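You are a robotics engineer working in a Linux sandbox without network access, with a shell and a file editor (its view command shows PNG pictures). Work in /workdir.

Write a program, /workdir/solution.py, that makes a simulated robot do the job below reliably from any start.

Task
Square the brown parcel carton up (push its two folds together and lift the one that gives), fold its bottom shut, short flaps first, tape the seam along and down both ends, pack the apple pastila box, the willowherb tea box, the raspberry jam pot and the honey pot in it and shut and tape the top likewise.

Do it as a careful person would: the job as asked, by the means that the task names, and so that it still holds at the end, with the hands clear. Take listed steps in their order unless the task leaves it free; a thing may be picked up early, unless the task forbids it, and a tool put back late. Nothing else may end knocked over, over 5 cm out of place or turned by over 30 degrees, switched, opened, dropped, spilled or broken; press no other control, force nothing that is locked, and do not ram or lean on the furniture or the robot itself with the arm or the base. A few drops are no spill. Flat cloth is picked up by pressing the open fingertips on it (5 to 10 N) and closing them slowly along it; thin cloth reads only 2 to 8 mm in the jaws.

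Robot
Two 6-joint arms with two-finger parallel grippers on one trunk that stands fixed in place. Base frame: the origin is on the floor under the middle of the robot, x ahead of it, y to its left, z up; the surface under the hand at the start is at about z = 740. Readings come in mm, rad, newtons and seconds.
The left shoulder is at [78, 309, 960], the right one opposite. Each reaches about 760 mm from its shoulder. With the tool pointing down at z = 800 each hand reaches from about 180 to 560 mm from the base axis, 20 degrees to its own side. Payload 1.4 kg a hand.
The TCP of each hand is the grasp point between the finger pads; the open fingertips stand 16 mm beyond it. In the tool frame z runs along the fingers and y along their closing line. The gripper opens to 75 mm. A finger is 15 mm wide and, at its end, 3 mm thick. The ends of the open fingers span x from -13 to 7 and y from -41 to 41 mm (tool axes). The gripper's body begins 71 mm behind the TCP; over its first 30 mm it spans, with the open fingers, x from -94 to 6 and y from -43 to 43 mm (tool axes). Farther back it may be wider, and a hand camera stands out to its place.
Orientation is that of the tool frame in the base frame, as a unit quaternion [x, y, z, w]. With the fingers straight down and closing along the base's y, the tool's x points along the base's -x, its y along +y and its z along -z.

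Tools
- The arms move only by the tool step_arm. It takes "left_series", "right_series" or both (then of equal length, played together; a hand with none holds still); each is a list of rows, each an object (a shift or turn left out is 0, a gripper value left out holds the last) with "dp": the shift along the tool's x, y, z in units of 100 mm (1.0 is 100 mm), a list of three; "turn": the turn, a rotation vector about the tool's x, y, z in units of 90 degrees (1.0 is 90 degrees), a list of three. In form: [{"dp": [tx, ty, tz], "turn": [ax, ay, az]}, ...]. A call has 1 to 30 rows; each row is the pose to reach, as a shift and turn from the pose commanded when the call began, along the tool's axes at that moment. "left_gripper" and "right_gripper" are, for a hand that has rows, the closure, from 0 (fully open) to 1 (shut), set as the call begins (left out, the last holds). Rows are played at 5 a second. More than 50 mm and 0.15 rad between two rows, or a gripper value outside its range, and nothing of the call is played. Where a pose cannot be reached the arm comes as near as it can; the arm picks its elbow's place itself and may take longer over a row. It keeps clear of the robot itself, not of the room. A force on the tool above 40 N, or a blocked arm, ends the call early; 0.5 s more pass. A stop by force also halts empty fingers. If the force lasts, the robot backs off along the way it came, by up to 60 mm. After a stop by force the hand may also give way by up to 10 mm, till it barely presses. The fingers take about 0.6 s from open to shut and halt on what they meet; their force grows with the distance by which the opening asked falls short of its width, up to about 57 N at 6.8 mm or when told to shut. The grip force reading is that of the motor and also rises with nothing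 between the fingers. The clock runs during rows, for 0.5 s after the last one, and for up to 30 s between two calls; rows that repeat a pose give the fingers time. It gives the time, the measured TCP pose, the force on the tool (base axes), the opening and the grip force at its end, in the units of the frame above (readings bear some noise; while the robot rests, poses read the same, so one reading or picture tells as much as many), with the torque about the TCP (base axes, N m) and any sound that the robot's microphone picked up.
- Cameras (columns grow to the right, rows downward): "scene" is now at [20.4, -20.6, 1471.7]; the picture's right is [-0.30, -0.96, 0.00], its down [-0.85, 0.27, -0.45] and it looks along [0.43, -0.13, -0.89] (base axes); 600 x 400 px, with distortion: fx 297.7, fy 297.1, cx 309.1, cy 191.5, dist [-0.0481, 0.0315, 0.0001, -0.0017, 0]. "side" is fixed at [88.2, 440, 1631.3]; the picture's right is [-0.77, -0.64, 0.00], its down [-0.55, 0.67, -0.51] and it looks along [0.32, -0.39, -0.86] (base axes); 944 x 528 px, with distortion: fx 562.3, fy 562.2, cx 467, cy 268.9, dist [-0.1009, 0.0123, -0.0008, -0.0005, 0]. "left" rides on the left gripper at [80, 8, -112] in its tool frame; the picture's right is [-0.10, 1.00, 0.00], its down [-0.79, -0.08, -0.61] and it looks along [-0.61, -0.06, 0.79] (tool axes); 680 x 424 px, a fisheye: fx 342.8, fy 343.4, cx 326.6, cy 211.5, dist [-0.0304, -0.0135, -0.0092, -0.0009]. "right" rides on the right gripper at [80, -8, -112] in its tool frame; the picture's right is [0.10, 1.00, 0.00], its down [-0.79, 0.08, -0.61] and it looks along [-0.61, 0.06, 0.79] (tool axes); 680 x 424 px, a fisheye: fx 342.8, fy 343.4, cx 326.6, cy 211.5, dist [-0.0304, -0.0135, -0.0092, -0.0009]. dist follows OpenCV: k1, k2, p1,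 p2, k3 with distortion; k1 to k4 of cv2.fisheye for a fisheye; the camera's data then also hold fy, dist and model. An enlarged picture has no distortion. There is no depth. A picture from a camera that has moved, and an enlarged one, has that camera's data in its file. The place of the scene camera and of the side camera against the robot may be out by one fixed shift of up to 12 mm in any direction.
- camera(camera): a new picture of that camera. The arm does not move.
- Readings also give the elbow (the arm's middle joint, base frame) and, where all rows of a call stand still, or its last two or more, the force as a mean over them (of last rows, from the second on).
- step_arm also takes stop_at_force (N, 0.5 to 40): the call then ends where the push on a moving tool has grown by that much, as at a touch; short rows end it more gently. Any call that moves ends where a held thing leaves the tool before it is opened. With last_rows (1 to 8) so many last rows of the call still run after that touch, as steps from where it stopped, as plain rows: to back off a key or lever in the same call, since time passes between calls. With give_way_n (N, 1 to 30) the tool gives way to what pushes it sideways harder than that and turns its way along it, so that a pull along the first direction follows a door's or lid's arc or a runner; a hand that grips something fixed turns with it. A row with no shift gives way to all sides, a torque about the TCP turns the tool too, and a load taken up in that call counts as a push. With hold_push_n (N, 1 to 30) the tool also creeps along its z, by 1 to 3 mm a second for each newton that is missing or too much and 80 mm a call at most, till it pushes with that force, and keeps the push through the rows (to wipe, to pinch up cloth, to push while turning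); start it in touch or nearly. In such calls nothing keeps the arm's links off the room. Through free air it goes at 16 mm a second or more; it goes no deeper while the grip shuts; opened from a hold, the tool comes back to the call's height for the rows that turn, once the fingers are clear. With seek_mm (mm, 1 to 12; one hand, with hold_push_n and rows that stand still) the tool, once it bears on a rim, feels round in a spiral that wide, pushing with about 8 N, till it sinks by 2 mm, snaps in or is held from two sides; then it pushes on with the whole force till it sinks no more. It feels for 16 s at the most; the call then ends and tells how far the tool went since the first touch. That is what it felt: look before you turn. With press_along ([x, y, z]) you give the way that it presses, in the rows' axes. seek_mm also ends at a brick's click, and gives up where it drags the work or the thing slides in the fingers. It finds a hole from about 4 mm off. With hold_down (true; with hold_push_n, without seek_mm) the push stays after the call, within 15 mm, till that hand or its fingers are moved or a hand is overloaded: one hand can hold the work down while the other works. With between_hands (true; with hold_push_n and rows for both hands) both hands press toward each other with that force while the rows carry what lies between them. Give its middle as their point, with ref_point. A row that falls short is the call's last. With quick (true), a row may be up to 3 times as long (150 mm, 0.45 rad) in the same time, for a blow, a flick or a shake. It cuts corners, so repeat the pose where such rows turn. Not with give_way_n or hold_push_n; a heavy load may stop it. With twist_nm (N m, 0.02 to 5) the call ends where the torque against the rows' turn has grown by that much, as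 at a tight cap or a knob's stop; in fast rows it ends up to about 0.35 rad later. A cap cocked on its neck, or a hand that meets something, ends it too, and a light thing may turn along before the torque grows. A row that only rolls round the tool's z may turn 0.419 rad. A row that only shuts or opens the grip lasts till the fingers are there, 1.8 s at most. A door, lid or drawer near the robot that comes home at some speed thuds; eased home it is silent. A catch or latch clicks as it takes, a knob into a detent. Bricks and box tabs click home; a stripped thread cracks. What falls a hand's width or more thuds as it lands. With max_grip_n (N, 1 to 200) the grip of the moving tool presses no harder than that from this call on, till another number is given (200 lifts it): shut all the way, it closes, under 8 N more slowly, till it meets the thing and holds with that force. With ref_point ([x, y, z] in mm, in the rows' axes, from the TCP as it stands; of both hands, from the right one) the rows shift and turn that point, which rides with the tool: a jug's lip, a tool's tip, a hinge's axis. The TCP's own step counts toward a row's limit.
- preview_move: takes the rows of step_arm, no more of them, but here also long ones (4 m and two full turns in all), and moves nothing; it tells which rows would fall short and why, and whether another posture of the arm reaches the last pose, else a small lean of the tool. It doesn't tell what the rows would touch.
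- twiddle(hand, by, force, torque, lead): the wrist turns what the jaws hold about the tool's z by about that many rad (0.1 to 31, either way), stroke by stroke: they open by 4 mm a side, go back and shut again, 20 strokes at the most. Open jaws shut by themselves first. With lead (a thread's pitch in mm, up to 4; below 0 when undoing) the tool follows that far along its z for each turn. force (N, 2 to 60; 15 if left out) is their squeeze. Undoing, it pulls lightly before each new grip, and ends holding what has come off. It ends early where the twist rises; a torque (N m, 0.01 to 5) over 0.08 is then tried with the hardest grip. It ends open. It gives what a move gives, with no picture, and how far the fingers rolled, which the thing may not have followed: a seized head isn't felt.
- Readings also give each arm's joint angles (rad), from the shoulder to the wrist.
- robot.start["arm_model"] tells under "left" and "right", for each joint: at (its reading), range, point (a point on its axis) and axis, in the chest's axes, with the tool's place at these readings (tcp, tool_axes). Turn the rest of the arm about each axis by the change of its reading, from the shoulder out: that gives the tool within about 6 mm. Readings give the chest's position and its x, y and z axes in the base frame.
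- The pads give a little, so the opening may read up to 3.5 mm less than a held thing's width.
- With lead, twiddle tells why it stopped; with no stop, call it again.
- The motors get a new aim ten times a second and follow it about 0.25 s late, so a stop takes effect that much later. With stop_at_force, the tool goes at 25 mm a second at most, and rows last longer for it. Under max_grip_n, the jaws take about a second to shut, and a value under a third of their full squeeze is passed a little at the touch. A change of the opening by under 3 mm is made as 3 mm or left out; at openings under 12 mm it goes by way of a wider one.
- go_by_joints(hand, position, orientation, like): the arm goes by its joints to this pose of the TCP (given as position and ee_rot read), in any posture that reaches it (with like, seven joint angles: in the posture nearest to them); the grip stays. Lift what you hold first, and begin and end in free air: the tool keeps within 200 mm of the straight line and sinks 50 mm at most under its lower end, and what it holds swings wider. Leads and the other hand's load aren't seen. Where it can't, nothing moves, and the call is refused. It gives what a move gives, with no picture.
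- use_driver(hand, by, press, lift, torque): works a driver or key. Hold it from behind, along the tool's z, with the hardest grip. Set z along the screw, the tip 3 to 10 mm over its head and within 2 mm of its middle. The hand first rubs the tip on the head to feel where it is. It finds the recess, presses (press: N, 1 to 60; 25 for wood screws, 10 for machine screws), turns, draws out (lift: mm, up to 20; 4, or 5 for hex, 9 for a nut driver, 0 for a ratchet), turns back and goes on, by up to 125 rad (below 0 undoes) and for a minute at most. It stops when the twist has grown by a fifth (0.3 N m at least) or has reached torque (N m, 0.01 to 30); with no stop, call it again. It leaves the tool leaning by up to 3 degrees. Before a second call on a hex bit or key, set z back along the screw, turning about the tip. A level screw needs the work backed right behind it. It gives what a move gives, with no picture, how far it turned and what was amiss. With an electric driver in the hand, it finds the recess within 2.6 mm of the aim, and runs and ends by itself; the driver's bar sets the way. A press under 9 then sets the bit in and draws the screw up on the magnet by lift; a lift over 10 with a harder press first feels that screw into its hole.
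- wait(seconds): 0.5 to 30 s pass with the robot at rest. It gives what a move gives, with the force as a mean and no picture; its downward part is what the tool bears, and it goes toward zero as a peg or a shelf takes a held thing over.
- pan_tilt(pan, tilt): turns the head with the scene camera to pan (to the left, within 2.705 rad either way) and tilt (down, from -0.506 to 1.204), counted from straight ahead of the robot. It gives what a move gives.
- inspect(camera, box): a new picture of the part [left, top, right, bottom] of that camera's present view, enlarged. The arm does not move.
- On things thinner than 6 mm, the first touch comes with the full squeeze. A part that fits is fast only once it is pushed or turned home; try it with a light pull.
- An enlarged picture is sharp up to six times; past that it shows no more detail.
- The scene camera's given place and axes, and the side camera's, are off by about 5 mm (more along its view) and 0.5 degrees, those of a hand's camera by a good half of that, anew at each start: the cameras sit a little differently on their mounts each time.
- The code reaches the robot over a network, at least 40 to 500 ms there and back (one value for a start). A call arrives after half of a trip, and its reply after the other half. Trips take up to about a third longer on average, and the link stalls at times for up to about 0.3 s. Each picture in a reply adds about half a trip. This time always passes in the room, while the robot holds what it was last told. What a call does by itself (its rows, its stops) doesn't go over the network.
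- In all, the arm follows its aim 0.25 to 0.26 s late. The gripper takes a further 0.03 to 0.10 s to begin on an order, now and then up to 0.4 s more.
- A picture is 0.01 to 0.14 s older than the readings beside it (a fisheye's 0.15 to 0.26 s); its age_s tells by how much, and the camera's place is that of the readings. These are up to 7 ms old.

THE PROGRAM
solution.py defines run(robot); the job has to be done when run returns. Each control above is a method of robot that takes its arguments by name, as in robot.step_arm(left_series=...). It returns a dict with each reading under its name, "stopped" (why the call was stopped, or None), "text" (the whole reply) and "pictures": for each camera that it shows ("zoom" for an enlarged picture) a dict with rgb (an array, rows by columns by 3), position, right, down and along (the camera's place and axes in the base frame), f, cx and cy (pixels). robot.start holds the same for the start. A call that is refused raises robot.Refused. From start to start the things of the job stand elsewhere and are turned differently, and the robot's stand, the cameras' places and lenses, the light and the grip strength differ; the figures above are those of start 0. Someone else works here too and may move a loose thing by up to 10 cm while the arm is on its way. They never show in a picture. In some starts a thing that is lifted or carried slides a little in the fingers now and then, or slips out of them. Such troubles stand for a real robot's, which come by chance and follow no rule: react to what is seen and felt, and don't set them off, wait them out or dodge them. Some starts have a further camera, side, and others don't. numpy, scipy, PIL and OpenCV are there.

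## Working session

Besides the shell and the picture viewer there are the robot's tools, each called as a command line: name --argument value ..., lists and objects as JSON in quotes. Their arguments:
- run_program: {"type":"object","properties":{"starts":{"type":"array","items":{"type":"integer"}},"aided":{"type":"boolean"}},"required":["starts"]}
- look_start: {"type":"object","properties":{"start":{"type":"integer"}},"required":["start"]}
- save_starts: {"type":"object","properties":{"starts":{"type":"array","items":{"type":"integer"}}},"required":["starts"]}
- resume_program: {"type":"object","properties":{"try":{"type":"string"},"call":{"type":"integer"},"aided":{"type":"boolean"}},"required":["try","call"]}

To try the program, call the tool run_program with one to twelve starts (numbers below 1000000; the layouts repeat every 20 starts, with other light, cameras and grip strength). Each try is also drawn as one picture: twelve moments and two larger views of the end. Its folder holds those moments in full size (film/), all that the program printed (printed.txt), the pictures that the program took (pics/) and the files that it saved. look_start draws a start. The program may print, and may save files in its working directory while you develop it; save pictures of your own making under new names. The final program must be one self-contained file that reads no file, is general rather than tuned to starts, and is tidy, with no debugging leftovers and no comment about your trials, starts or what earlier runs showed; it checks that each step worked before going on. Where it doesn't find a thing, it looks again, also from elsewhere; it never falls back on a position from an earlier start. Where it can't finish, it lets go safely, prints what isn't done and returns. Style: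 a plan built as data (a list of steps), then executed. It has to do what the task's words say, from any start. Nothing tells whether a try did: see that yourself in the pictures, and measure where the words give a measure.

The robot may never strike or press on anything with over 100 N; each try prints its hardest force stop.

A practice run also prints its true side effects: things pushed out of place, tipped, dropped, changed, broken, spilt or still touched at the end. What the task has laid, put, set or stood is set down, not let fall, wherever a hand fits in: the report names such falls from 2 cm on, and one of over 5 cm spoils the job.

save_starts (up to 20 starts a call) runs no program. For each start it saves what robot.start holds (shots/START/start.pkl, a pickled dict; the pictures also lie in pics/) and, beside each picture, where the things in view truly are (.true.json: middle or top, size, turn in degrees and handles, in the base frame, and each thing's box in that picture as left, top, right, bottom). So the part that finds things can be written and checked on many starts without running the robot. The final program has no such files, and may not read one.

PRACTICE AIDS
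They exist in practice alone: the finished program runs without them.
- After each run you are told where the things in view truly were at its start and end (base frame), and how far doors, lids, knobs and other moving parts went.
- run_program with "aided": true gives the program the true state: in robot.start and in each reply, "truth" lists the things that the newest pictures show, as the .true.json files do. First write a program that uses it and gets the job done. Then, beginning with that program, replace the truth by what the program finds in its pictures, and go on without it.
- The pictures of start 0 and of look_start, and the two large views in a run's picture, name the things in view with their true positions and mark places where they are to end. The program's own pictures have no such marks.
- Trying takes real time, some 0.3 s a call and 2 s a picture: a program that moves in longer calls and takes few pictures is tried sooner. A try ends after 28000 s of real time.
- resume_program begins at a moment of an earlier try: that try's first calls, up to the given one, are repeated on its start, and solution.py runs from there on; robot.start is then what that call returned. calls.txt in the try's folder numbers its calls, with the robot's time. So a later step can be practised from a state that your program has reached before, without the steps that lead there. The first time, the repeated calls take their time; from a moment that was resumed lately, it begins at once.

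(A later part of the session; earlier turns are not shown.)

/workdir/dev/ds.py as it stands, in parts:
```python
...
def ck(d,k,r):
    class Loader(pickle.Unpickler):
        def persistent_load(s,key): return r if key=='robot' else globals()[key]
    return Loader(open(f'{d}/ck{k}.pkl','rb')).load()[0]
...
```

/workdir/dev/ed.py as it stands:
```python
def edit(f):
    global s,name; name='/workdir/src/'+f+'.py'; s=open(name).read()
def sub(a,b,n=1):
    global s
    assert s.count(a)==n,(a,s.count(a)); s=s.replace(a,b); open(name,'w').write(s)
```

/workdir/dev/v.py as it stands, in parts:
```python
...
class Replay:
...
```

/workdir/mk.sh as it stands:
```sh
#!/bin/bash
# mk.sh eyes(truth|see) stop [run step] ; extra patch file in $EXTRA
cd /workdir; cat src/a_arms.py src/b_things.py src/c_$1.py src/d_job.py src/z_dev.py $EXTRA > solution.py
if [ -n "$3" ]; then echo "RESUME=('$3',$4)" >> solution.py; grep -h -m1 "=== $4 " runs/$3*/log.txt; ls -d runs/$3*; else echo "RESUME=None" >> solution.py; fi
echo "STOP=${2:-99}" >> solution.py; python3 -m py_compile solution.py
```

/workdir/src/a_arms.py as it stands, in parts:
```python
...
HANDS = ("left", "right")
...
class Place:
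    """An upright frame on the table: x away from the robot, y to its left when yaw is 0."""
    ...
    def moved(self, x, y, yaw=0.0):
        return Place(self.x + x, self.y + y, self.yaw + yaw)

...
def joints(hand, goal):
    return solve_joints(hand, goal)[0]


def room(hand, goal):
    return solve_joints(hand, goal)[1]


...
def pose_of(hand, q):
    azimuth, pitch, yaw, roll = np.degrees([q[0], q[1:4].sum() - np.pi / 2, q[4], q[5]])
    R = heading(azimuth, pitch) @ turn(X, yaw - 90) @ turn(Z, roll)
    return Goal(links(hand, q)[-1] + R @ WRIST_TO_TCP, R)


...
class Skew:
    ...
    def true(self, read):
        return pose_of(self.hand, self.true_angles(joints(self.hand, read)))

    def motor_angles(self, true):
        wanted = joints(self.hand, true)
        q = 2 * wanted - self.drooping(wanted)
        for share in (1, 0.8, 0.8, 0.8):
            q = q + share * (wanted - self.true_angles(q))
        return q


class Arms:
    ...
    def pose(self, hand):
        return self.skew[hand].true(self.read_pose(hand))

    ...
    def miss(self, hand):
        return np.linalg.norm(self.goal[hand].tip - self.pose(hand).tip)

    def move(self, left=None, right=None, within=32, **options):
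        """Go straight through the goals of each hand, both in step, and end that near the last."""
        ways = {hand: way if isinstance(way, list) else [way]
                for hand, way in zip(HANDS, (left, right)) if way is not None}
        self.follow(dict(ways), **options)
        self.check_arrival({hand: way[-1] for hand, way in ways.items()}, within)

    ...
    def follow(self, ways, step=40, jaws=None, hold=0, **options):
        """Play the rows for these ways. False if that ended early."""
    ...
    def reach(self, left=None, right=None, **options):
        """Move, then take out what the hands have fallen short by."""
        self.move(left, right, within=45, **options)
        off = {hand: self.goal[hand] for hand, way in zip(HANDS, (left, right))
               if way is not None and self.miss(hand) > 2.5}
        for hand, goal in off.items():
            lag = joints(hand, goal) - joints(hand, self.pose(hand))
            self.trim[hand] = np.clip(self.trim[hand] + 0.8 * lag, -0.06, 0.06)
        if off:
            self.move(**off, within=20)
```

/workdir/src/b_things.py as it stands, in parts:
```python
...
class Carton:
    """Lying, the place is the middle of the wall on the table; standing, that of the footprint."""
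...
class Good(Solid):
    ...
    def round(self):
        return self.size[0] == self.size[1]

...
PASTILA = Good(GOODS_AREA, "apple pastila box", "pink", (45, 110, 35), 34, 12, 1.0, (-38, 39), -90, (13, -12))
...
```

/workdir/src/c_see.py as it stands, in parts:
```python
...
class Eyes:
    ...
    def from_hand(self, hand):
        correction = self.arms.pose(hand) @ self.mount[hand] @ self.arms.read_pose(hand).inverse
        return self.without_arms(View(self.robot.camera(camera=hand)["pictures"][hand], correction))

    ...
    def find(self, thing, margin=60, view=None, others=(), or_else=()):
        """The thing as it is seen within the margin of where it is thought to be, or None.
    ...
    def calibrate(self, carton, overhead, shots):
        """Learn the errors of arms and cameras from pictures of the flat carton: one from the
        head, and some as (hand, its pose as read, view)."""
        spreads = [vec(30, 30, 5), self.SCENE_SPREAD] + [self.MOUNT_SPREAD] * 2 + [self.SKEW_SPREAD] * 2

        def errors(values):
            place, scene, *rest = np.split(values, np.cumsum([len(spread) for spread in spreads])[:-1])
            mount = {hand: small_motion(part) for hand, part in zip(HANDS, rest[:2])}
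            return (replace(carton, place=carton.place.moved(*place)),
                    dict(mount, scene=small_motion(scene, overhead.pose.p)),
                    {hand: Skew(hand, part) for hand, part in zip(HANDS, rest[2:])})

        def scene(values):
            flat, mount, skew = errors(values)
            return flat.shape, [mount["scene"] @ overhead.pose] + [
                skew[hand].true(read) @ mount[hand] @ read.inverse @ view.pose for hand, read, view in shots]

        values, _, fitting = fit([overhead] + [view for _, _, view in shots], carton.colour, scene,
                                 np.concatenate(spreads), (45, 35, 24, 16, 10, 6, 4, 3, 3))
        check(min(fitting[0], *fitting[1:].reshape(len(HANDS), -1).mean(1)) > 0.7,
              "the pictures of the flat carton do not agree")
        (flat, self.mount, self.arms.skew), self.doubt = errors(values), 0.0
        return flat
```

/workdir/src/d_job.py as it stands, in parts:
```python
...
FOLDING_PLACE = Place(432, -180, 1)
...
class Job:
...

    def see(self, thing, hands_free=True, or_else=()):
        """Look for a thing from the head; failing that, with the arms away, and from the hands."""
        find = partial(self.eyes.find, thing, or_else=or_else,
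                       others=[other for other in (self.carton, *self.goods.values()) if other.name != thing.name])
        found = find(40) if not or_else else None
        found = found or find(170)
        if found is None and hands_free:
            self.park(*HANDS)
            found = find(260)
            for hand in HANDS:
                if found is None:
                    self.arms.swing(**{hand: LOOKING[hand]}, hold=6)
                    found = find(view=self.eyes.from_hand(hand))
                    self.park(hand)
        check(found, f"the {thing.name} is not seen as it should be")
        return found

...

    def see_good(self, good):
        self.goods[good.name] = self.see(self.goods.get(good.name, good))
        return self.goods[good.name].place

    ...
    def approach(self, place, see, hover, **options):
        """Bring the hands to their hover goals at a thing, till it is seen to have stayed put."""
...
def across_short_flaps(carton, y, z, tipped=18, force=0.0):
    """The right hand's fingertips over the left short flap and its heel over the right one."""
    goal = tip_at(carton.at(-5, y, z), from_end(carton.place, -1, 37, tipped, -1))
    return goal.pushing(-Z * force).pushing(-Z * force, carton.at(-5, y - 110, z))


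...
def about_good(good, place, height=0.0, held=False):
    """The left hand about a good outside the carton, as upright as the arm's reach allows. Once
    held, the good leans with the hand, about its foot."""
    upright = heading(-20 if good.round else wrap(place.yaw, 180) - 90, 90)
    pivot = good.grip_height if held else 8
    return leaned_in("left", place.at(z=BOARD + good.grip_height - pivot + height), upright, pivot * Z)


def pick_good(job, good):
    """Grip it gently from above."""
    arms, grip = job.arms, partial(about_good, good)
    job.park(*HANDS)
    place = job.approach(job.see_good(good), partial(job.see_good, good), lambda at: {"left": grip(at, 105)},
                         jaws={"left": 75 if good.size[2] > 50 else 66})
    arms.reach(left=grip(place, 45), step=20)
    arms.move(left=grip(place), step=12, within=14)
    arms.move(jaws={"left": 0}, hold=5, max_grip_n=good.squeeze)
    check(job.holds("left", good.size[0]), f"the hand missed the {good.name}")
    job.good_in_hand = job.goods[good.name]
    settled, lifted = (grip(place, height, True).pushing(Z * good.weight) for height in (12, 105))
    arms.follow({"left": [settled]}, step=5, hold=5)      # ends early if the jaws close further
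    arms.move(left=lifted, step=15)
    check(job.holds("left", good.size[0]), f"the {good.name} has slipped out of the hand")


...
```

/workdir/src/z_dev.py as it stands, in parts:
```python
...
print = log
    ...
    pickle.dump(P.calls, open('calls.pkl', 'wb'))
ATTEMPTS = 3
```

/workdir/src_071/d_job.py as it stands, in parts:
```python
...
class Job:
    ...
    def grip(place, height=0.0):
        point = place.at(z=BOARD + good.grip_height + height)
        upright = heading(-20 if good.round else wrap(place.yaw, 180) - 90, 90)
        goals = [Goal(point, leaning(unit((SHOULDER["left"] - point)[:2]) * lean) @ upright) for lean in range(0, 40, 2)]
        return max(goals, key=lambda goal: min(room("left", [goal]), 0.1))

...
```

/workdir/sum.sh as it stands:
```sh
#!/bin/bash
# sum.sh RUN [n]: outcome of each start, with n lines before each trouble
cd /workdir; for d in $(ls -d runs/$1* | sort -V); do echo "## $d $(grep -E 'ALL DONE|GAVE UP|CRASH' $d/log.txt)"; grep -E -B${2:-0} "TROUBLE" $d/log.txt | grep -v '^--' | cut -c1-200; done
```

```bash
cd /workdir && python3 - <<'E'
exec(open('/workdir/dev/ed.py').read()); edit('c_see')
sub('mean(1)) > 0.7,','mean(1)) > 0.45,')
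edit('d_job')
sub('''    arms.move(jaws={"left": 0}, hold=5, max_grip_n=good.squeeze)
''','''    arms.follow({}, jaws={"left": 0}, hold=5, max_grip_n=good.squeeze)
''')
E
grep -A22 '=== 22 ' runs/085_start22/log.txt | head -48 | cut -c1-170; grep -A8 '=== 25 ' runs/085_start22/log.txt | head -12 | cut -c1-230
```

```text
=== 22 @246 pick_good t=510 cpu=13
[247] park:901 L(281,476,960) e(-2,-6,-5) F(0,-2,-1) o30 | c(382,-87,792) y23 t90
[248] . see apple pastila box (548,129,4) err(18,-1,0) 1.0/0.24 0.3/0.95
[249] approach:907 L(546,124,873) e(-4,-5,2) F(-4,3,0) o66 | c(382,-87,792) y23 t90
[250] . see apple pastila box (548,129,4) err(18,-1,0) 0.7/0.55 0.6/0.29
[251] pick_good:1453 L(548,121,813) e(-1,-7,2) F(-3,1,0) o66 | c(382,-87,792) y23 t90
[252] pick_good:1453 L(551,122,812) e(2,-7,1) F(-2,0,0) o66 | c(382,-87,792) y23 t90
[253] pick_good:1454 L(549,124,787) e(1,-5,21) F(-1,0,6) o66 | c(382,-87,792) y23 t90
TROUBLE pack the apple pastila box: the left hand is held up
[254] back_off:1508 L(549,116,796) e(0,-8,9) F(-3,1,0) o75 | c(382,-87,792) y23 t90
[255] back_off:1511 L(552,117,946) e(-1,-5,-5) F(0,0,0) o75 | c(382,-87,792) y23 t90
[256] back_off:1515 L(540,122,1069) e(-1,-1,-2) F(4,-2,3) o75 | c(382,-87,792) y23 t90
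[257] back_off:1516 L(430,652,1064) e(-2,-2,-7) F(-2,-2,-1) o75 | c(382,-87,792) y23 t90
[258] park:901 L(277,475,958) e(-5,-6,-6) F(1,2,1) o75 | c(382,-87,792) y23 t90
[259] . see carton (315,-113,23) err(-1,1,0) k90 f(1,-1,1,3) 1.0/0.90 1.0/0.90 1.0/0.90 1.0/0.74
=== 22 @259 pick_good t=534 cpu=15 retry
[260] . see apple pastila box (526,127,4) err(-3,-2,0) 1.0/0.37 0.9/0.76
[261] approach:907 L(526,121,873) e(0,-6,2) F(-5,3,-1) o66 | c(382,-87,792) y23 t90
[262] . see apple pastila box (527,127,4) err(-2,-2,0) 0.7/0.73 0.5/0.32
[263] pick_good:1453 L(526,120,813) e(-1,-8,2) F(-2,1,0) o66 | c(382,-87,792) y23 t90
[264] pick_good:1453 L(530,120,813) e(3,-8,2) F(2,-1,1) o66 | c(382,-87,792) y23 t90
[265] pick_good:1454 L(528,122,767) e(1,-6,1) F(1,0,0) o66 | c(382,-87,792) y23 t90
[266] pick_good:1455 L(528,122,765) e(2,-6,-1) F(-2,1,0) o45 | c(382,-87,792) y23 t90
[267] pick_good:1459 L(522,125,774) e(-4,-3,-4) F(1,-1,0) o44 | c(382,-87,792) y23 t90
[268] pick_good:1460 L(520,129,863) e(-4,0,-7) F(2,-1,-2) o44 | c(382,-87,792) y23 t90
=== 23 @268 pack_good t=550 cpu=15 retry
[269] . see carton (314,-114,23) err(-2,1,0) k90 f(2,-1,0,3) 1.0/0.97
[270] pack_good:1481 L(361,61,958) e(-4,-3,-3) F(4,-2,0) o44 | c(382,-87,792) y23 t90
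[271] pack_good:1482 L(283,-99,965) e(-3,-3,6) F(-2,4,-4) o44 | c(382,-87,792) y23 t90
[272] pack_good:1483 L(282,-100,955) e(-3,-4,6) F(0,2,-2) o44 | c(382,-87,792) y23 t90
[273] pack_good:1483 L(284,-99,954) e(-1,-3,4) F(1,0,-1) o44 | c(382,-87,792) y23 t90
[274] pack_good:1484 L(281,-97,884) e(2,-2,-1) F(-1,2,-2) o44 | c(382,-87,792) y23 t90
[275] pack_good:1485 L(270,-95,814) e(2,-3,0) F(0,-1,-1) o44 | c(382,-87,792) y23 t90
[276] pack_good:1486 L(269,-94,781) e(1,-2,13) F(2,-4,7) o44 | c(381,-88,793) y22 t90 lt5
[277] pack_good:1487 L(268,-92,783) e(1,0,16) F(0,1,0) o55 | c(380,-89,792) y21 t90 lt3
[278] pack_good:1490 L(285,-98,945) e(0,-2,-4) F(0,0,0) o55 | c(380,-89,792) y21 t90
=== 25 @278 pick_good t=566 cpu=15
[279] park:901 L(281,480,959) e(-1,-2,-5) F(1,0,0) o55 | c(380,-89,792) y21 t90
=== 25 @278 pick_good t=566 cpu=15
[279] park:901 L(281,480,959) e(-1,-2,-5) F(1,0,0) o55 | c(380,-89,792) y21 t90
[280] . see willowherb tea box NONE 1.0/0.09 0.1/1.00
[281] . see willowherb tea box (612,132,6) err(-2,-3,1) 1.0/0.14 1.0/0.98
[282] approach:907 L(613,125,894) e(-2,-7,2) F(1,0,0) o75 | c(380,-89,792) y21 t90
[283] . see willowherb tea box (612,132,5) err(-2,-3,0) 0.7/1.00
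[284] pick_good:1453 L(612,124,833) e(-3,-7,1) F(-4,2,0) o75 | c(380,-89,792) y21 t90
[285] pick_good:1453 L(616,125,832) e(1,-6,1) F(-5,2,0) o75 | c(380,-89,792) y21 t90
[286] pick_good:1454 L(614,126,787) e(0,-6,0) F(-5,2,0) o75 | c(380,-89,792) y21 t90
--
=== 25 @293 pick_good t=594 cpu=17 retry
[294] . see willowherb tea box (620,134,5) err(-3,-2,0) 0.9/1.00
```

```bash
cd /workdir && cat > /tmp/t1.py <<'E'
exec(open('/workdir/dev/ds.py').read())
for d in ('runs/085_start22','runs/085_start23','runs/085_start20'):
  r=Replay(d); job=ck(d,2,r); sk=job.arms.skew['left']
  for x,y in ((548,129),(612,132),(480,60)):
    g=about_good(PASTILA,Place(x,y,4),45); q=sk.motor_angles(g); print(d,sk.true(pose_of('left',q)).tip-g.tip, np.degrees(q))
r=Replay('runs/085_start22')
for n in (249,251,252,253): print(np.degrees(r.C[n-1]['left_joint angles']), r.C[n-1]['left_ft_force'], r.C[n-1]['left_ft_torque'])
E
python3 /tmp/t1.py; for d in runs/07[2358]_* runs/085_*; do awk -v d=${d#runs/} '/^=== /{s=$4; k=0} s=="pack_good" && /^\[/ && $2!="." {a[++k]=$0} s=="pack_good" && k>0 && /o(5[4-9]|6[0-9]) /{ if(!(NR-1==last)) {split(a[k],w," "); printf "%s%s ", (n++? "":d" "), w[4]}; last=NR } END{if(n)print ""}' $d/log.txt; done
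```

```text
runs/085_start22 [-0.  0.  0.] [-25.1  59.6  50.   61.2  88.   60.5]
runs/085_start22 [-0.  0.  0.] [-22.5  59.4  53.3  44.1  86.8  64.5]
runs/085_start22 [-0.  0.  0.] [-35.2  60.2  48.9  67.9  88.6  50.1]
runs/085_start23 [-0.  0. -0.] [-24.1  64.3  41.8  68.3  87.9  61.5]
runs/085_start23 [-0.  0. -0.] [-21.7  64.   45.1  51.1  87.1  65.4]
runs/085_start23 [-0.  0. -0.] [-34.1  64.1  42.3  74.2  88.4  51.3]
runs/085_start20 [-0.  0.  0.] [-24.3  59.1  51.3  59.9  88.4  62.4]
runs/085_start20 [-0.  0.  0.] [-21.8  59.1  54.1  42.9  87.5  66.3]
runs/085_start20 [-0.  0.  0.] [-34.5  59.1  51.2  66.   89.   52. ]
[ 25.6  52.1   0.   50.3  64.4  91.7 -60. ] [-4.4, 2.6, -0.5] [-0.06, -0.06, 0.03]
[ 25.6  59.5   0.   49.8  61.1  91.3 -60.1] [-2.8, 1.1, -0.4] [0.02, 0.02, 0.03]
[ 25.5  59.6   0.   49.9  60.3  91.5 -60.3] [-1.7, 0.3, 0.5] [0.03, 0.02, -0.04]
[ 25.4  63.1   0.   48.7  60.1  91.5 -60.4] [-0.7, -0.5, 5.6] [0.02, 0.26, 0.01]
072_start5 e(2,5,19) e(-4,3,4) e(-2,4,5) 
072_start6 e(2,6,16) e(0,0,2) e(1,1,3) e(-1,1,-2) 
072_start8 e(2,3,15) e(-3,1,5) e(1,2,9) 
072_start9 e(2,4,15) e(0,-1,4) e(2,-1,5) e(-2,2,-1) 
073_start10 e(0,3,13) e(0,1,3) e(1,-1,4) e(-1,0,1) 
073_start12 e(-1,3,13) e(0,0,3) e(0,-2,8) e(1,-4,4) 
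073_start13 e(1,4,13) e(-3,3,1) e(3,-4,8) e(-1,-1,2) 
073_start14 e(0,2,14) e(-1,-1,13) e(2,-2,3) e(1,-3,5) 
073_start15 e(0,4,13) e(2,-3,8) e(1,-2,0) e(1,-1,2) 
075_start10 e(2,4,14) e(-2,1,-3) e(0,-1,3) e(-2,0,-1) 
075_start11 e(-1,5,12) e(7,-6,12) e(1,0,0) e(2,-2,8) e(-1,-3,3) 
075_start16 e(0,1,14) e(1,-2,8) e(0,0,4) e(0,-1,3) 
075_start17 e(0,3,15) e(-1,1,-3) e(0,2,3) e(-6,2,3) 
075_start19 e(1,2,18) e(-1,-1,13) e(2,-1,4) e(2,-5,6) 
078_start18 e(-1,4,13) e(0,0,-1) e(2,-3,1) e(-1,1,0) 
085_start22 e(1,0,16) e(0,0,1) e(1,1,8) e(-1,1,-2) 
085_start23 e(1,2,14) e(-1,1,3) e(2,-1,7) e(-1,4,3) 
```

```bash
cd /workdir && python3 - <<'E'
exec(open('/workdir/dev/ed.py').read()); edit('d_job')
sub('''    def see(self, thing, hands_free=True, or_else=()):
        """Look for a thing from the head; failing that, with the arms away, and from the hands."""
''','''    def see(self, thing, hands_free=True, or_else=(), hand_over_it=None):
        """Look for a thing where it was; failing that, farther round, with the arms away, and from the hands."""
''')
sub('''        found = find(40) if not or_else else None
        found = found or find(170)
''','''        found = hand_over_it and find(view=self.eyes.from_hand(hand_over_it))
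        found = found or (not or_else and find(40)) or find(170)
''')
sub('''    def see_good(self, good):
        self.goods[good.name] = self.see(self.goods.get(good.name, good))
''','''    def see_good(self, good, hand_over_it=None):
        self.goods[good.name] = self.see(self.goods.get(good.name, good), hand_over_it=hand_over_it)
''')
sub('''    place = job.approach(job.see_good(good), partial(job.see_good, good), lambda at: {"left": grip(at, 105)},
                         jaws={"left": 75 if good.size[2] > 50 else 66})
''','''    place = job.approach(job.see_good(good), partial(job.see_good, good, "left"), lambda at: {"left": grip(at, 105)},
                         jaws={"left": 75 if good.size[2] > 50 else 66}, hold=3)
''')
edit('a_arms')
sub('''        off = {hand: self.goal[hand] for hand, way in zip(HANDS, (left, right))
               if way is not None and self.miss(hand) > 2.5}
        for hand, goal in off.items():
            lag = joints(hand, goal) - joints(hand, self.pose(hand))
            self.trim[hand] = np.clip(self.trim[hand] + 0.8 * lag, -0.06, 0.06)
        if off:
            self.move(**off, within=20)''','''        for allowed in (2.5, 5):
            off = {hand: self.goal[hand] for hand, way in zip(HANDS, (left, right))
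                   if way is not None and self.miss(hand) > allowed}
            for hand, goal in off.items():
                lag = joints(hand, goal) - joints(hand, self.pose(hand))
                self.trim[hand] = np.clip(self.trim[hand] + 0.8 * lag, -0.06, 0.06)
            if off:
                self.move(**off, within=20)''')
edit('z_dev'); sub('ATTEMPTS = 3','ATTEMPTS = 4')
E
./mk.sh see
```

```text
(no output)
```

run_program --starts '[21,18]' --aided true

```text
start 21: the program ran to its end; ended at 429 s after 168 calls; force stops 0; side effects: none; picture: runs/089_start21/film.png
truly, at the start (base frame, mm): brown parcel carton middle [449.0, -173.0, 742.0], turned -90.0 degrees; apple pastila box middle [503.0, 98.0, 765.0], turned -104.0 degrees; brown parcel carton inside top [404.0, -173.0, 813.0], turned -90.0 degrees; willowherb tea box middle [584.0, 79.0, 783.0], turned -104.0 degrees; raspberry jam pot middle [428.0, 162.0, 785.0], turned -104.0 degrees; honey pot middle [407.0, 76.0, 785.0], turned -104.0 degrees; brown parcel carton left bottom flap middle [366.0, -143.0, 748.0], turned to 0.0 degrees (shut 90.0, open 0.0); brown parcel carton front bottom flap middle [362.0, -173.0, 742.0], turned to 0.0 degrees (shut 90.0, open 0.0); brown parcel carton left wall middle [449.0, -143.0, 748.0], turned to 2.0 degrees (shut 90.0, open 0.0); brown parcel carton back bottom flap middle [362.0, -313.0, 751.0], turned to 0.0 degrees (shut 90.0, open 0.0); brown parcel carton right bottom flap middle [366.0, -343.0, 744.0], turned to -0.0 degrees (shut 90.0, open 0.0); brown parcel carton back wall middle [448.0, -313.0, 751.0], turned to 178.0 degrees (shut 90.0, open 0.0); brown parcel carton left top flap middle [531.0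, -143.0, 748.0], turned to 0.0 degrees (shut 90.0, open 0.0); brown parcel carton front top flap middle [535.0, -174.0, 742.0], turned to 0.0 degrees (shut 90.0, open 0.0); brown parcel carton right wall middle [448.0, -344.0, 744.0], turned to 2.0 degrees (shut 90.0, open 0.0); brown parcel carton back top flap middle [535.0, -313.0, 751.0], turned to 0.0 degrees (shut 90.0, open 0.0)
truly, at the end (base frame, mm): brown parcel carton middle [545.0, -127.0, 742.0], turned -106.0 degrees; apple pastila box middle [503.0, 98.0, 765.0], turned -104.0 degrees; brown parcel carton inside top [502.0, -114.0, 813.0], turned -106.0 degrees; willowherb tea box middle [584.0, 79.0, 783.0], turned -104.0 degrees; raspberry jam pot middle [428.0, 162.0, 785.0], turned -104.0 degrees; honey pot middle [407.0, 76.0, 785.0], turned -104.0 degrees; radio tuning knob middle [392.0, -802.0, 946.0], turned to 0.0 degrees (shut 0.0, open 270.0); red tape gun middle [424.0, -615.0, 769.0], turned 38.0 degrees; radio volume knob middle [438.0, -802.0, 946.0], turned to 0.0 degrees (shut 0.0, open 270.0); radio middle [490.0, -854.0, 986.0], turned -180.0 degrees
truly, parts that move: brown parcel carton left bottom flap turns from 90 (shut) to 0 (open) degrees: 0 at the start, -1.5 to 108.7 on the way, 58.3 at the end; brown parcel carton front bottom flap turns from 90 (shut) to 0 (open) degrees: 0 at the start, -0.5 to 2.6 on the way, 1.3 at the end; brown parcel carton left wall turns from 90 (shut) to 0 (open) degrees: 2 at the start, 2 to 135 on the way, 88.9 at the end; brown parcel carton back bottom flap turns from 90 (shut) to 0 (open) degrees: 0 at the start, -25.8 to 5.3 on the way, -9.9 at the end; brown parcel carton right bottom flap turns from 90 (shut) to 0 (open) degrees: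 -0 at the start, -0 to 70.2 on the way, 30.1 at the end; brown parcel carton back wall turns from 90 (shut) to 0 (open) degrees: 178 at the start, 45 to 178 on the way, 91.1 at the end; brown parcel carton left top flap turns from 90 (shut) to 0 (open) degrees: 0 at the start, -0.3 to 1.3 on the way, 1.2 at the end; brown parcel carton front top flap turns from 90 (shut) to 0 (open) degrees: 0 at the start, -3.8 to 18.1 on the way, 6.1 at the end

start 18: the program ran to its end; ended at 1036 s after 456 calls; force stops 0; side effects: none; picture: runs/089_start18/film.png
truly, at the start (base frame, mm): brown parcel carton middle [459.0, -155.0, 742.0], turned -79.0 degrees; apple pastila box middle [487.0, 107.0, 765.0], turned -91.0 degrees; brown parcel carton inside top [415.0, -163.0, 813.0], turned -79.0 degrees; willowherb tea box middle [571.0, 105.0, 783.0], turned -91.0 degrees; raspberry jam pot middle [400.0, 152.0, 785.0], turned -91.0 degrees; honey pot middle [398.0, 64.0, 785.0], turned -91.0 degrees; brown parcel carton left bottom flap middle [372.0, -141.0, 748.0], turned to 0.0 degrees (shut 90.0, open 0.0); brown parcel carton front bottom flap middle [374.0, -171.0, 742.0], turned to 0.0 degrees (shut 90.0, open 0.0); brown parcel carton left wall middle [453.0, -125.0, 748.0], turned to 2.0 degrees (shut 90.0, open 0.0); parcel goods board middle [479.0, 107.0, 744.0], turned -91.0 degrees; brown parcel carton back bottom flap middle [401.0, -309.0, 751.0], turned to 0.0 degrees (shut 90.0, open 0.0); brown parcel carton right bottom flap middle [410.0, -337.0, 744.0], turned to -0.0 degrees (shut 90.0, open 0.0); brown parcel carton back wall middle [485.0, -292.0, 751.0], turned to 178.0 degrees (shut 90.0, open 0.0); brown parcel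 carton left top flap middle [534.0, -109.0, 748.0], turned to 0.0 degrees (shut 90.0, open 0.0); brown parcel carton front top flap middle [543.0, -138.0, 742.0], turned to 0.0 degrees (shut 90.0, open 0.0); brown parcel carton right wall middle [491.0, -322.0, 744.0], turned to 2.0 degrees (shut 90.0, open 0.0)
truly, at the end (base frame, mm): brown parcel carton middle [521.0, -194.0, 792.0], turned -95.0 degrees; apple pastila box middle [420.0, -141.0, 765.0], turned -94.0 degrees; brown parcel carton inside top [450.0, -188.0, 748.0], turned -95.0 degrees; willowherb tea box middle [479.0, -138.0, 782.0], turned -99.0 degrees; raspberry jam pot middle [414.0, -243.0, 784.0], turned -77.0 degrees; honey pot middle [479.0, -249.0, 784.0], turned 103.0 degrees; radio tuning knob middle [392.0, -802.0, 946.0], turned to 0.0 degrees (shut 0.0, open 270.0); red tape gun middle [480.0, -565.0, 769.0], turned 6.0 degrees; radio middle [490.0, -854.0, 986.0], turned -180.0 degrees; brown parcel carton right wall middle [442.0, -290.0, 792.0], turned to 89.7 degrees (shut 90.0, open 0.0); brown parcel carton right top flap middle [444.0, -254.0, 839.0], turned to 90.0 degrees (shut 90.0, open 0.0)
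truly, parts that move: brown parcel carton left bottom flap turns from 90 (shut) to 0 (open) degrees: 0 at the start, -1 to 106.7 on the way, 89.7 at the end; brown parcel carton front bottom flap turns from 90 (shut) to 0 (open) degrees: 0 at the start, -0.1 to 90.3 on the way, 90 at the end; brown parcel carton left wall turns from 90 (shut) to 0 (open) degrees: 2 at the start, 2 to 135 on the way, 89.7 at the end; brown parcel carton back bottom flap turns from 90 (shut) to 0 (open) degrees: 0 at the start, -3.6 to 90.3 on the way, 90 at the end; brown parcel carton right bottom flap turns from 90 (shut) to 0 (open) degrees: -0 at the start, -0 to 91.8 on the way, 89.7 at the end; brown parcel carton back wall turns from 90 (shut) to 0 (open) degrees: 178 at the start, 45 to 178 on the way, 90.3 at the end; brown parcel carton left top flap turns from 90 (shut) to 0 (open) degrees: 0 at the start, -1 to 105.8 on the way, 90 at the end; brown parcel carton front top flap turns from 90 (shut) to 0 (open) degrees: 0 at the start, -2.8 to 90.3 on the way, 90.3 at the end
```

```bash
cd /workdir; ./sum.sh 089; grep -A200 '=== 8 ' runs/089_start21/log.txt | head -60 | cut -c1-190
```

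```text
## runs/089_start18 === 47 @454 ALL DONE t=1032
## runs/089_start21 GAVE UP
TROUBLE shut and tape the bottom: the carton is not seen as it should be
TROUBLE shut and tape the bottom: the carton is not seen as it should be
TROUBLE shut and tape the bottom: the carton is not seen as it should be
TROUBLE shut and tape the bottom: the carton is not seen as it should be
=== 8 @94 fold_left_flap t=226 cpu=7
[95] park:903 L(282,482,966) e(-1,0,1) F(2,1,1) o30 | c(363,-178,861) y3 t90
[96] approach:909 R(419,-74,1006) e(1,1,0) F(0,0,0) o50 | c(363,-178,861) y3 t90
[97] . see carton (435,-179,3) err(0,-4,0) k89 f(-1,1,2,0) 0.3/0.79 0.4/0.19
[98] fold_left_flap:1148 R(418,-77,958) e(-1,0,2) F(-1,0,0) o50 | c(363,-178,861) y3 t90
[99] pinch_flap:921 R(418,-77,958) e(-1,0,2) F(-2,-1,0) o2 | c(365,-180,862) y4 t90
[100] fold_left_flap:1150 R(420,-104,952) e(0,-3,2) F(-1,1,6) o2 | c(366,-181,861) y4 t90 lb26 lw89
[101] fold_left_flap:1152 R(422,-123,932) e(0,-4,0) F(0,-1,6) o2 | c(370,-181,861) y4 t90 bt4 lb60 lw89
[102] fold_left_flap:1153 R(421,-128,921) e(0,3,6) F(-3,4,9) o14 | c(369,-182,861) y4 t90 bt3 lb66 lw89
[103] fold_left_flap:1154 R(420,-139,886) e(-2,2,5) F(0,0,4) o40 | c(369,-181,861) y4 t90 lb109 lw87
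[104] fold_left_flap:1155 R(425,-130,1021) e(3,0,0) F(0,0,0) o40 | c(369,-181,861) y4 t90 lb59 lw88
[105] . see carton (439,-182,5) err(-2,-4,1) k86 f(56,1,1,0) 0.7/0.88
=== 9 @105 fold_right_flap t=252 cpu=7
[106] fold_right_flap:1172 L(427,-30,964) e(0,2,4) F(-2,2,-1) o59 R(447,-325,1024) e(-1,-1,-1) F(-2,2,-1) o0 | c(369,-181,861) y4 t90 lb59 lw88
[107] fold_right_flap:1173 L(428,-56,896) e(-1,4,3) F(-2,1,1) o59 R(447,-307,970) e(0,0,0) F(2,-2,0) o0 | c(369,-181,861) y4 t90 lb59 lw88
[108] fold_right_flap:1173 L(429,-59,893) e(1,1,0) F(0,1,1) o59 | c(369,-181,861) y4 t90 lb59 lw88
[109] fold_right_flap:1175 L(433,-80,895) e(3,-2,2) F(-2,4,-1) o59 R(444,-277,972) e(-1,2,3) F(2,-5,2) o0 | c(373,-195,861) y8 t90 lb59 lw87 rb18
[110] fold_right_flap:1175 L(434,-84,898) e(4,-7,5) F(-1,6,0) o59 R(439,-256,957) e(-4,1,-3) F(2,-4,2) o0 | c(372,-199,861) y7 t90 lb59 lw87 rb43
[111] fold_right_flap:1175 L(434,-84,897) e(4,-6,4) F(-1,2,0) o59 R(437,-239,934) e(-4,-3,-4) F(0,-5,6) o0 | c(372,-199,861) y7 t90 lb59 lw87 rb68
[112] fold_right_flap:1175 L(434,-81,895) e(4,-3,2) F(0,2,0) o59 R(445,-237,930) e(5,-8,20) F(-1,-6,12) o0 | c(380,-196,861) y7 t90 fb3 ft-4 lb59 lw88 rb70
[113] fold_right_flap:1176 L(426,-21,955) e(0,-3,-5) F(0,0,0) o59 R(436,-212,983) e(0,1,3) F(1,-1,-1) o0 | c(373,-174,861) y6 t90 lb59 lw87 rb37
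[114] . see carton (441,-172,6) err(-4,-2,0) k86 f(56,52,-1,1) 0.9/0.88
=== 10 @114 hold_short_flaps t=270 cpu=8
[115] hold_short_flaps:1185 R(429,-109,973) e(-1,1,0) F(3,0,0) o0 | c(373,-174,861) y6 t90 lb59 lw87 rb37
[116] hold_short_flaps:1186 R(429,-113,916) e(-1,2,4) F(-1,1,7) o0 | c(376,-217,861) y11 t90 lb82 lw88 rb53
[117] . see carton (443,-208,12) err(-4,-3,1) k87 f(88,92,0,0) 0.8/0.89
=== 11 @117 fold_long_flap t=275 cpu=8
[118] take_long_flap:1200 L(479,-31,975) e(-1,1,1) F(1,0,1) o52 | c(376,-217,861) y11 t90 lb82 lw88 rb53
[119] take_long_flap:1201 L(487,-71,969) e(-1,1,3) F(-3,2,0) o52 | c(376,-217,861) y11 t90 lb82 lw88 rb53
[120] take_long_flap:1201 L(488,-71,964) e(0,0,-2) F(-2,1,0) o52 | c(376,-217,861) y11 t90 lb82 lw88 rb53
[121] take_long_flap:1202 L(500,-125,963) e(1,0,1) F(-4,3,-1) o52 | c(376,-217,861) y11 t90 lb82 lw88 rb53
[122] pinch_flap:921 L(499,-125,964) e(0,0,1) F(-3,2,0) o2 | c(379,-217,861) y12 t90 lb82 lw87 rb36
[123] fold_long_flap:1227 L(459,-130,965) e(-12,1,12) F(1,2,15) o9 | c(354,-237,857) y14 t87 bb5 ft18 lb83 lw92 rb37
[124] fold_long_flap:1229 R(450,-267,1015) e(0,0,0) F(-2,2,-1) o0 | c(408,-249,850) y12 t62 bb5 lb83 lw92 rb30
[125] fold_long_flap:1230 L(437,-137,899) e(-13,-2,-21) F(-1,0,10) o3 | c(550,-200,742) y12 t0 bb-13 ft5 lb58 lw94 rb30
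[126] fold_long_flap:1232 L(439,-137,904) e(-12,-2,-23) F(-2,1,6) o3 | c(550,-200,742) y12 t0 bb-19 ft5 lb58 lw93 rb30
[128] fold_long_flap:1234 L(449,-135,922) e(-6,-1,-13) F(-1,0,1) o3 | c(549,-201,746) y13 t4 bb-25 ft5 lb58 lw95 rb30
[129] leave_long_flap:1207 L(469,-132,957) e(5,0,10) F(2,-1,-1) o2 | c(535,-205,767) y14 t16 bb-26 ft6 lb58 lw95 rb30
[130] leave_long_flap:1208 L(465,-132,947) e(1,0,0) F(1,-1,-2) o22 | c(537,-196,765) y10 t15 bb-10 ft6 lb58 rb30
[131] leave_long_flap:1209 L(441,-59,944) e(-1,1,-10) F(3,-1,-2) o22 | c(520,-143,757) y-4 t11 bb-10 lb58 rb30
[132] park:903 R(192,-574,974) e(1,-1,0) F(1,-1,1) o0 | c(521,-143,757) y-4 t11 bb-10 lb58 rb30
[133] . see carton NONE 1.0/0.02 0.8/0.46
[134] . see carton NONE 1.0/0.10 0.9/0.52
[135] park:903 L(283,481,967) e(0,0,3) F(0,-1,-1) o22 | c(545,-127,742) y-16 t0
[136] . see carton NONE 1.0/0.10 1.0/0.56
[137] see:881 L(407,33,1048) e(0,-1,1) F(0,1,0) o22 | c(545,-127,742) y-16 t0 bb-10 lb58 lw89 rb30
[138] . see carton NONE 0.9/0.07 0.6/0.29
[139] park:903 L(282,481,968) e(-1,-1,3) F(-1,1,-1) o22 | c(545,-127,742) y-16 t0
[140] see:881 R(390,-380,1046) e(1,1,-1) F(-1,0,-1) o0 | c(545,-127,742) y-16 t0 bb-10 lb58 rb30 rw89
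[141] . see carton NONE 0.6/0.40 0.6/0.32
[142] park:903 R(190,-571,972) e(-1,2,-3) F(-1,1,-1) o0 | c(545,-127,742) y-16 t0
TROUBLE shut and tape the bottom: the carton is not seen as it should be
[143] . see carton NONE 1.0/0.08 1.0/0.51 1.0/0.09 1.0/0.41
[144] . see carton NONE 1.0/0.14 1.0/0.56 1.0/0.11 1.0/0.49
[145] see:881 L(405,36,1047) e(-2,1,0) F(-1,2,0) o22 | c(545,-127,742) y-16 t0 bb-10 lb58 lw89 rb30
[146] . see carton NONE 0.8/0.06 0.6/0.30 0.9/0.03 0.5/0.35
[147] park:903 L(282,481,965) e(-1,-1,1) F(2,0,0) o22 | c(545,-127,742) y-16 t0
[148] see:881 R(389,-381,1049) e(0,1,2) F(1,-1,1) o0 | c(545,-127,742) y-16 t0 bb-10 lb58 rb30 rw89
[149] . see carton NONE 0.6/0.39 0.6/0.25 0.6/0.14 0.8/0.06
[150] park:903 R(189,-572,973) e(-2,1,-1) F(-1,1,-1) o0 | c(545,-127,742) y-16 t0
```

```bash
cd /workdir && for d in runs/07[2358]_* runs/085_* runs/089_*; do awk -v d=${d#runs/} '/^=== /{s=$4; k=0} s=="fold_right_flap" && /^\[/ && $2!="." {a[++k]=$0} s=="fold_right_flap" && $2=="." && k>1 {x=a[k-1]; sub(/.* R\([^)]*\) /,"",x); sub(/o0 \| c\([^)]*\)/,"",x); y=a[k]; sub(/.* /,"",y); z=$0; sub(/.* f\(/,"f(",z); sub(/\).*/,")",z); printf "%s %s -> %s %s\n", d, x, y,z; k=0}' $d/log.txt; done; cat > /tmp/t1.py <<'E'
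exec(open('/workdir/dev/ds.py').read())
for up in ('bottom','top'):
 for dx,dy,yaw in ((0,0,0),(-15,0,-6),(15,15,6)):
  c=Carton(FOLDING_PLACE.moved(dx,dy,yaw),up,90)
  print(up,dx,[[round(room('right',across_short_flaps(c,y,z,t)),2) for y,z in((-47,-5),(-52,23),(-30,65),(62,58),(57,-3),(20,100),(-60,100))] for t in (18,10)])
E
python3 /tmp/t1.py | sed 's/np.float64//g;s/[()]//g'
```

```text
072_start4 e(0,-6,0) F(-2,1,4)  y4 t90 lb55 lw87 rb99 -> rb50 f(56,50,-3,2)
072_start5 e(1,-5,0) F(-3,-1,5)  y6 t90 lb54 lw87 rb98 -> rb49 f(56,50,-2,2)
072_start6 e(-1,-6,0) F(-3,-1,4)  y5 t90 lb57 lw87 rb97 -> rb49 f(56,51,0,1)
072_start6 e(-2,-2,-3) F(-1,0,4)  y1 t90 lt56 rt99 -> rt50 f(56,52,2,1)
072_start7 e(0,-6,0) F(-1,-2,5)  y5 t90 lb55 lw87 rb97 -> rb49 f(56,50,-2,1)
072_start8 e(3,-7,3) F(-1,-3,4)  y3 t90 lb57 lw87 rb91 -> rb45 f(56,50,-2,2)
072_start9 e(0,-4,1) F(-4,-3,7)  y5 t90 lb55 lw87 rb99 -> rb50 f(56,51,-2,1)
072_start9 e(-1,-2,-1) F(-4,0,5)  y-3 t90 lt56 rt99 -> rt50 f(56,51,1,1)
073_start10 e(1,-5,0) F(-3,-1,4)  y7 t90 lb55 lw87 rb98 -> rb49 f(56,50,-2,1)
073_start10 e(-1,-3,-3) F(-2,1,3)  y4 t90 lt56 rt99 -> rt49 f(56,51,1,1)
073_start11 e(0,-7,-1) F(-3,0,4)  y7 t90 lb57 lw87 rb97 -> rb49 f(56,50,-1,1)
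073_start12 e(1,-5,-2) F(-2,-2,4)  y6 t90 lb57 lw87 rb96 -> rb49 f(56,49,-3,2)
073_start12 e(-2,-2,-3) F(-1,1,4)  y4 t90 lt57 rt95 -> rt48 f(56,50,1,2)
073_start13 e(2,-7,0) F(-3,-4,4)  y5 t90 lb57 lw87 rb97 -> rb49 f(56,50,-2,2)
073_start13 e(-3,-1,-5) F(0,-1,3)  y4 t90 lt58 rt99 -> rt50 f(56,51,1,1)
073_start14 e(2,-7,3) F(-2,-3,6)  y8 t90 lb57 lw87 -> rb46 f(56,50,-4,2)
073_start14 e(-2,-2,-3) F(-2,1,3)  y3 t90 lt57 rt96 -> rt48 f(56,51,1,2)
073_start15 e(0,-5,0) F(-3,-2,4)  y8 t90 lb55 lw87 rb99 -> rb50 f(56,51,-1,1)
073_start15 e(-1,-2,-2) F(-3,1,4)  y4 t90 lt56 rt99 -> rt50 f(56,51,1,1)
075_start10 e(0,-5,-1) F(-2,-1,5)  y5 t90 lb55 lw87 rb99 -> rb50 f(56,50,-1,1)
075_start10 e(-1,-3,-3) F(-2,0,5)  y3 t90 lt56 rt99 -> rt49 f(56,50,1,2)
075_start11 e(-1,-6,-2) F(-2,0,3)  y7 t90 lb58 lw87 rb98 -> rb50 f(56,50,-1,2)
075_start11 e(-3,0,-2) F(-1,1,3)  y2 t90 lt56 rt96 -> rt48 f(56,50,1,2)
075_start16 e(0,-6,0) F(-1,-2,4)  y6 t90 lb58 lw87 rb96 -> rb48 f(56,51,-1,2)
075_start16 e(-2,-3,-4) F(-4,2,3)  y1 t90 lt57 rt99 -> rt50 f(56,52,1,2)
075_start17 e(1,-5,-1) F(-1,0,5)  y7 t90 lb54 lw87 rb99 -> rb50 f(56,50,0,0)
075_start17 e(-1,-2,-3) F(-2,1,4)  y2 t90 lt56 rt98 -> rt49 f(56,50,1,1)
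075_start19 e(0,-6,-1) F(-3,-3,5)  y5 t90 lb56 lw87 rb97 -> rb48 f(56,50,-1,1)
075_start19 e(0,-2,-4) F(-2,1,2)  y1 t90 lt56 rt99 -> rt50 f(56,52,2,1)
078_start18 e(4,-2,7) F(-3,-1,6)  y7 t90 lb58 lw87 rb80 -> rb39 f(56,49,-2,2)
078_start18 e(-1,-1,-2) F(-1,1,3)  y0 t90 lt56 -> rt45 f(56,51,0,2)
085_start20 e(1,-5,1) F(-2,-1,3)  y4 t90 lb58 lw87 rb94 -> rb47 f(56,49,-3,2)
085_start22 e(2,-7,3) F(-2,-2,5)  y7 t90 lb58 lw87 rb92 -> rb46 f(56,49,-4,2)
085_start22 e(-2,-1,-3) F(-2,0,3)  y2 t90 lt57 rt97 -> rt48 f(56,52,0,2)
085_start23 e(1,-7,-1) F(-2,-3,5)  y5 t90 lb57 lw87 rb96 -> rb49 f(56,50,0,1)
085_start23 e(-2,-2,-3) F(-2,1,3)  y3 t90 lt57 rt97 -> rt48 f(56,51,2,1)
089_start18 e(0,-3,3) F(-2,-1,4)  y6 t90 lb58 lw87 rb85 -> rb42 f(56,49,-2,2)
089_start18 e(-3,-1,-3) F(-1,0,3)  y0 t90 lt57 rt92 -> rt46 f(56,50,0,2)
089_start21 e(5,-8,20) F(-1,-6,12)  y7 t90 fb3 ft-4 lb59 lw88 rb70 -> rb37 f(56,52,-1,1)
bottom 0 [[0.76, 0.67, 0.57, 0.36, 0.38, 0.51, 0.35], [0.6, 0.49, 0.39, 0.36, 0.38, 0.38, 0.17]]
bottom -15 [[0.63, 0.66, 0.57, 0.22, 0.24, 0.37, 0.45], [0.63, 0.61, 0.5, 0.22, 0.24, 0.37, 0.29]]
bottom 15 [[0.69, 0.57, 0.48, 0.46, 0.47, 0.48, 0.26], [0.5, 0.39, 0.29, 0.46, 0.47, 0.29, 0.07]]
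top 0 [[0.76, 0.78, 0.7, 0.36, 0.38, 0.51, 0.61], [0.75, 0.73, 0.64, 0.36, 0.38, 0.51, 0.43]]
top -15 [[0.63, 0.66, 0.57, 0.22, 0.24, 0.37, 0.69], [0.63, 0.65, 0.56, 0.22, 0.24, 0.37, 0.55]]
top 15 [[0.82, 0.81, 0.73, 0.46, 0.47, 0.6, 0.51], [0.72, 0.62, 0.54, 0.46, 0.47, 0.54, 0.33]]
```

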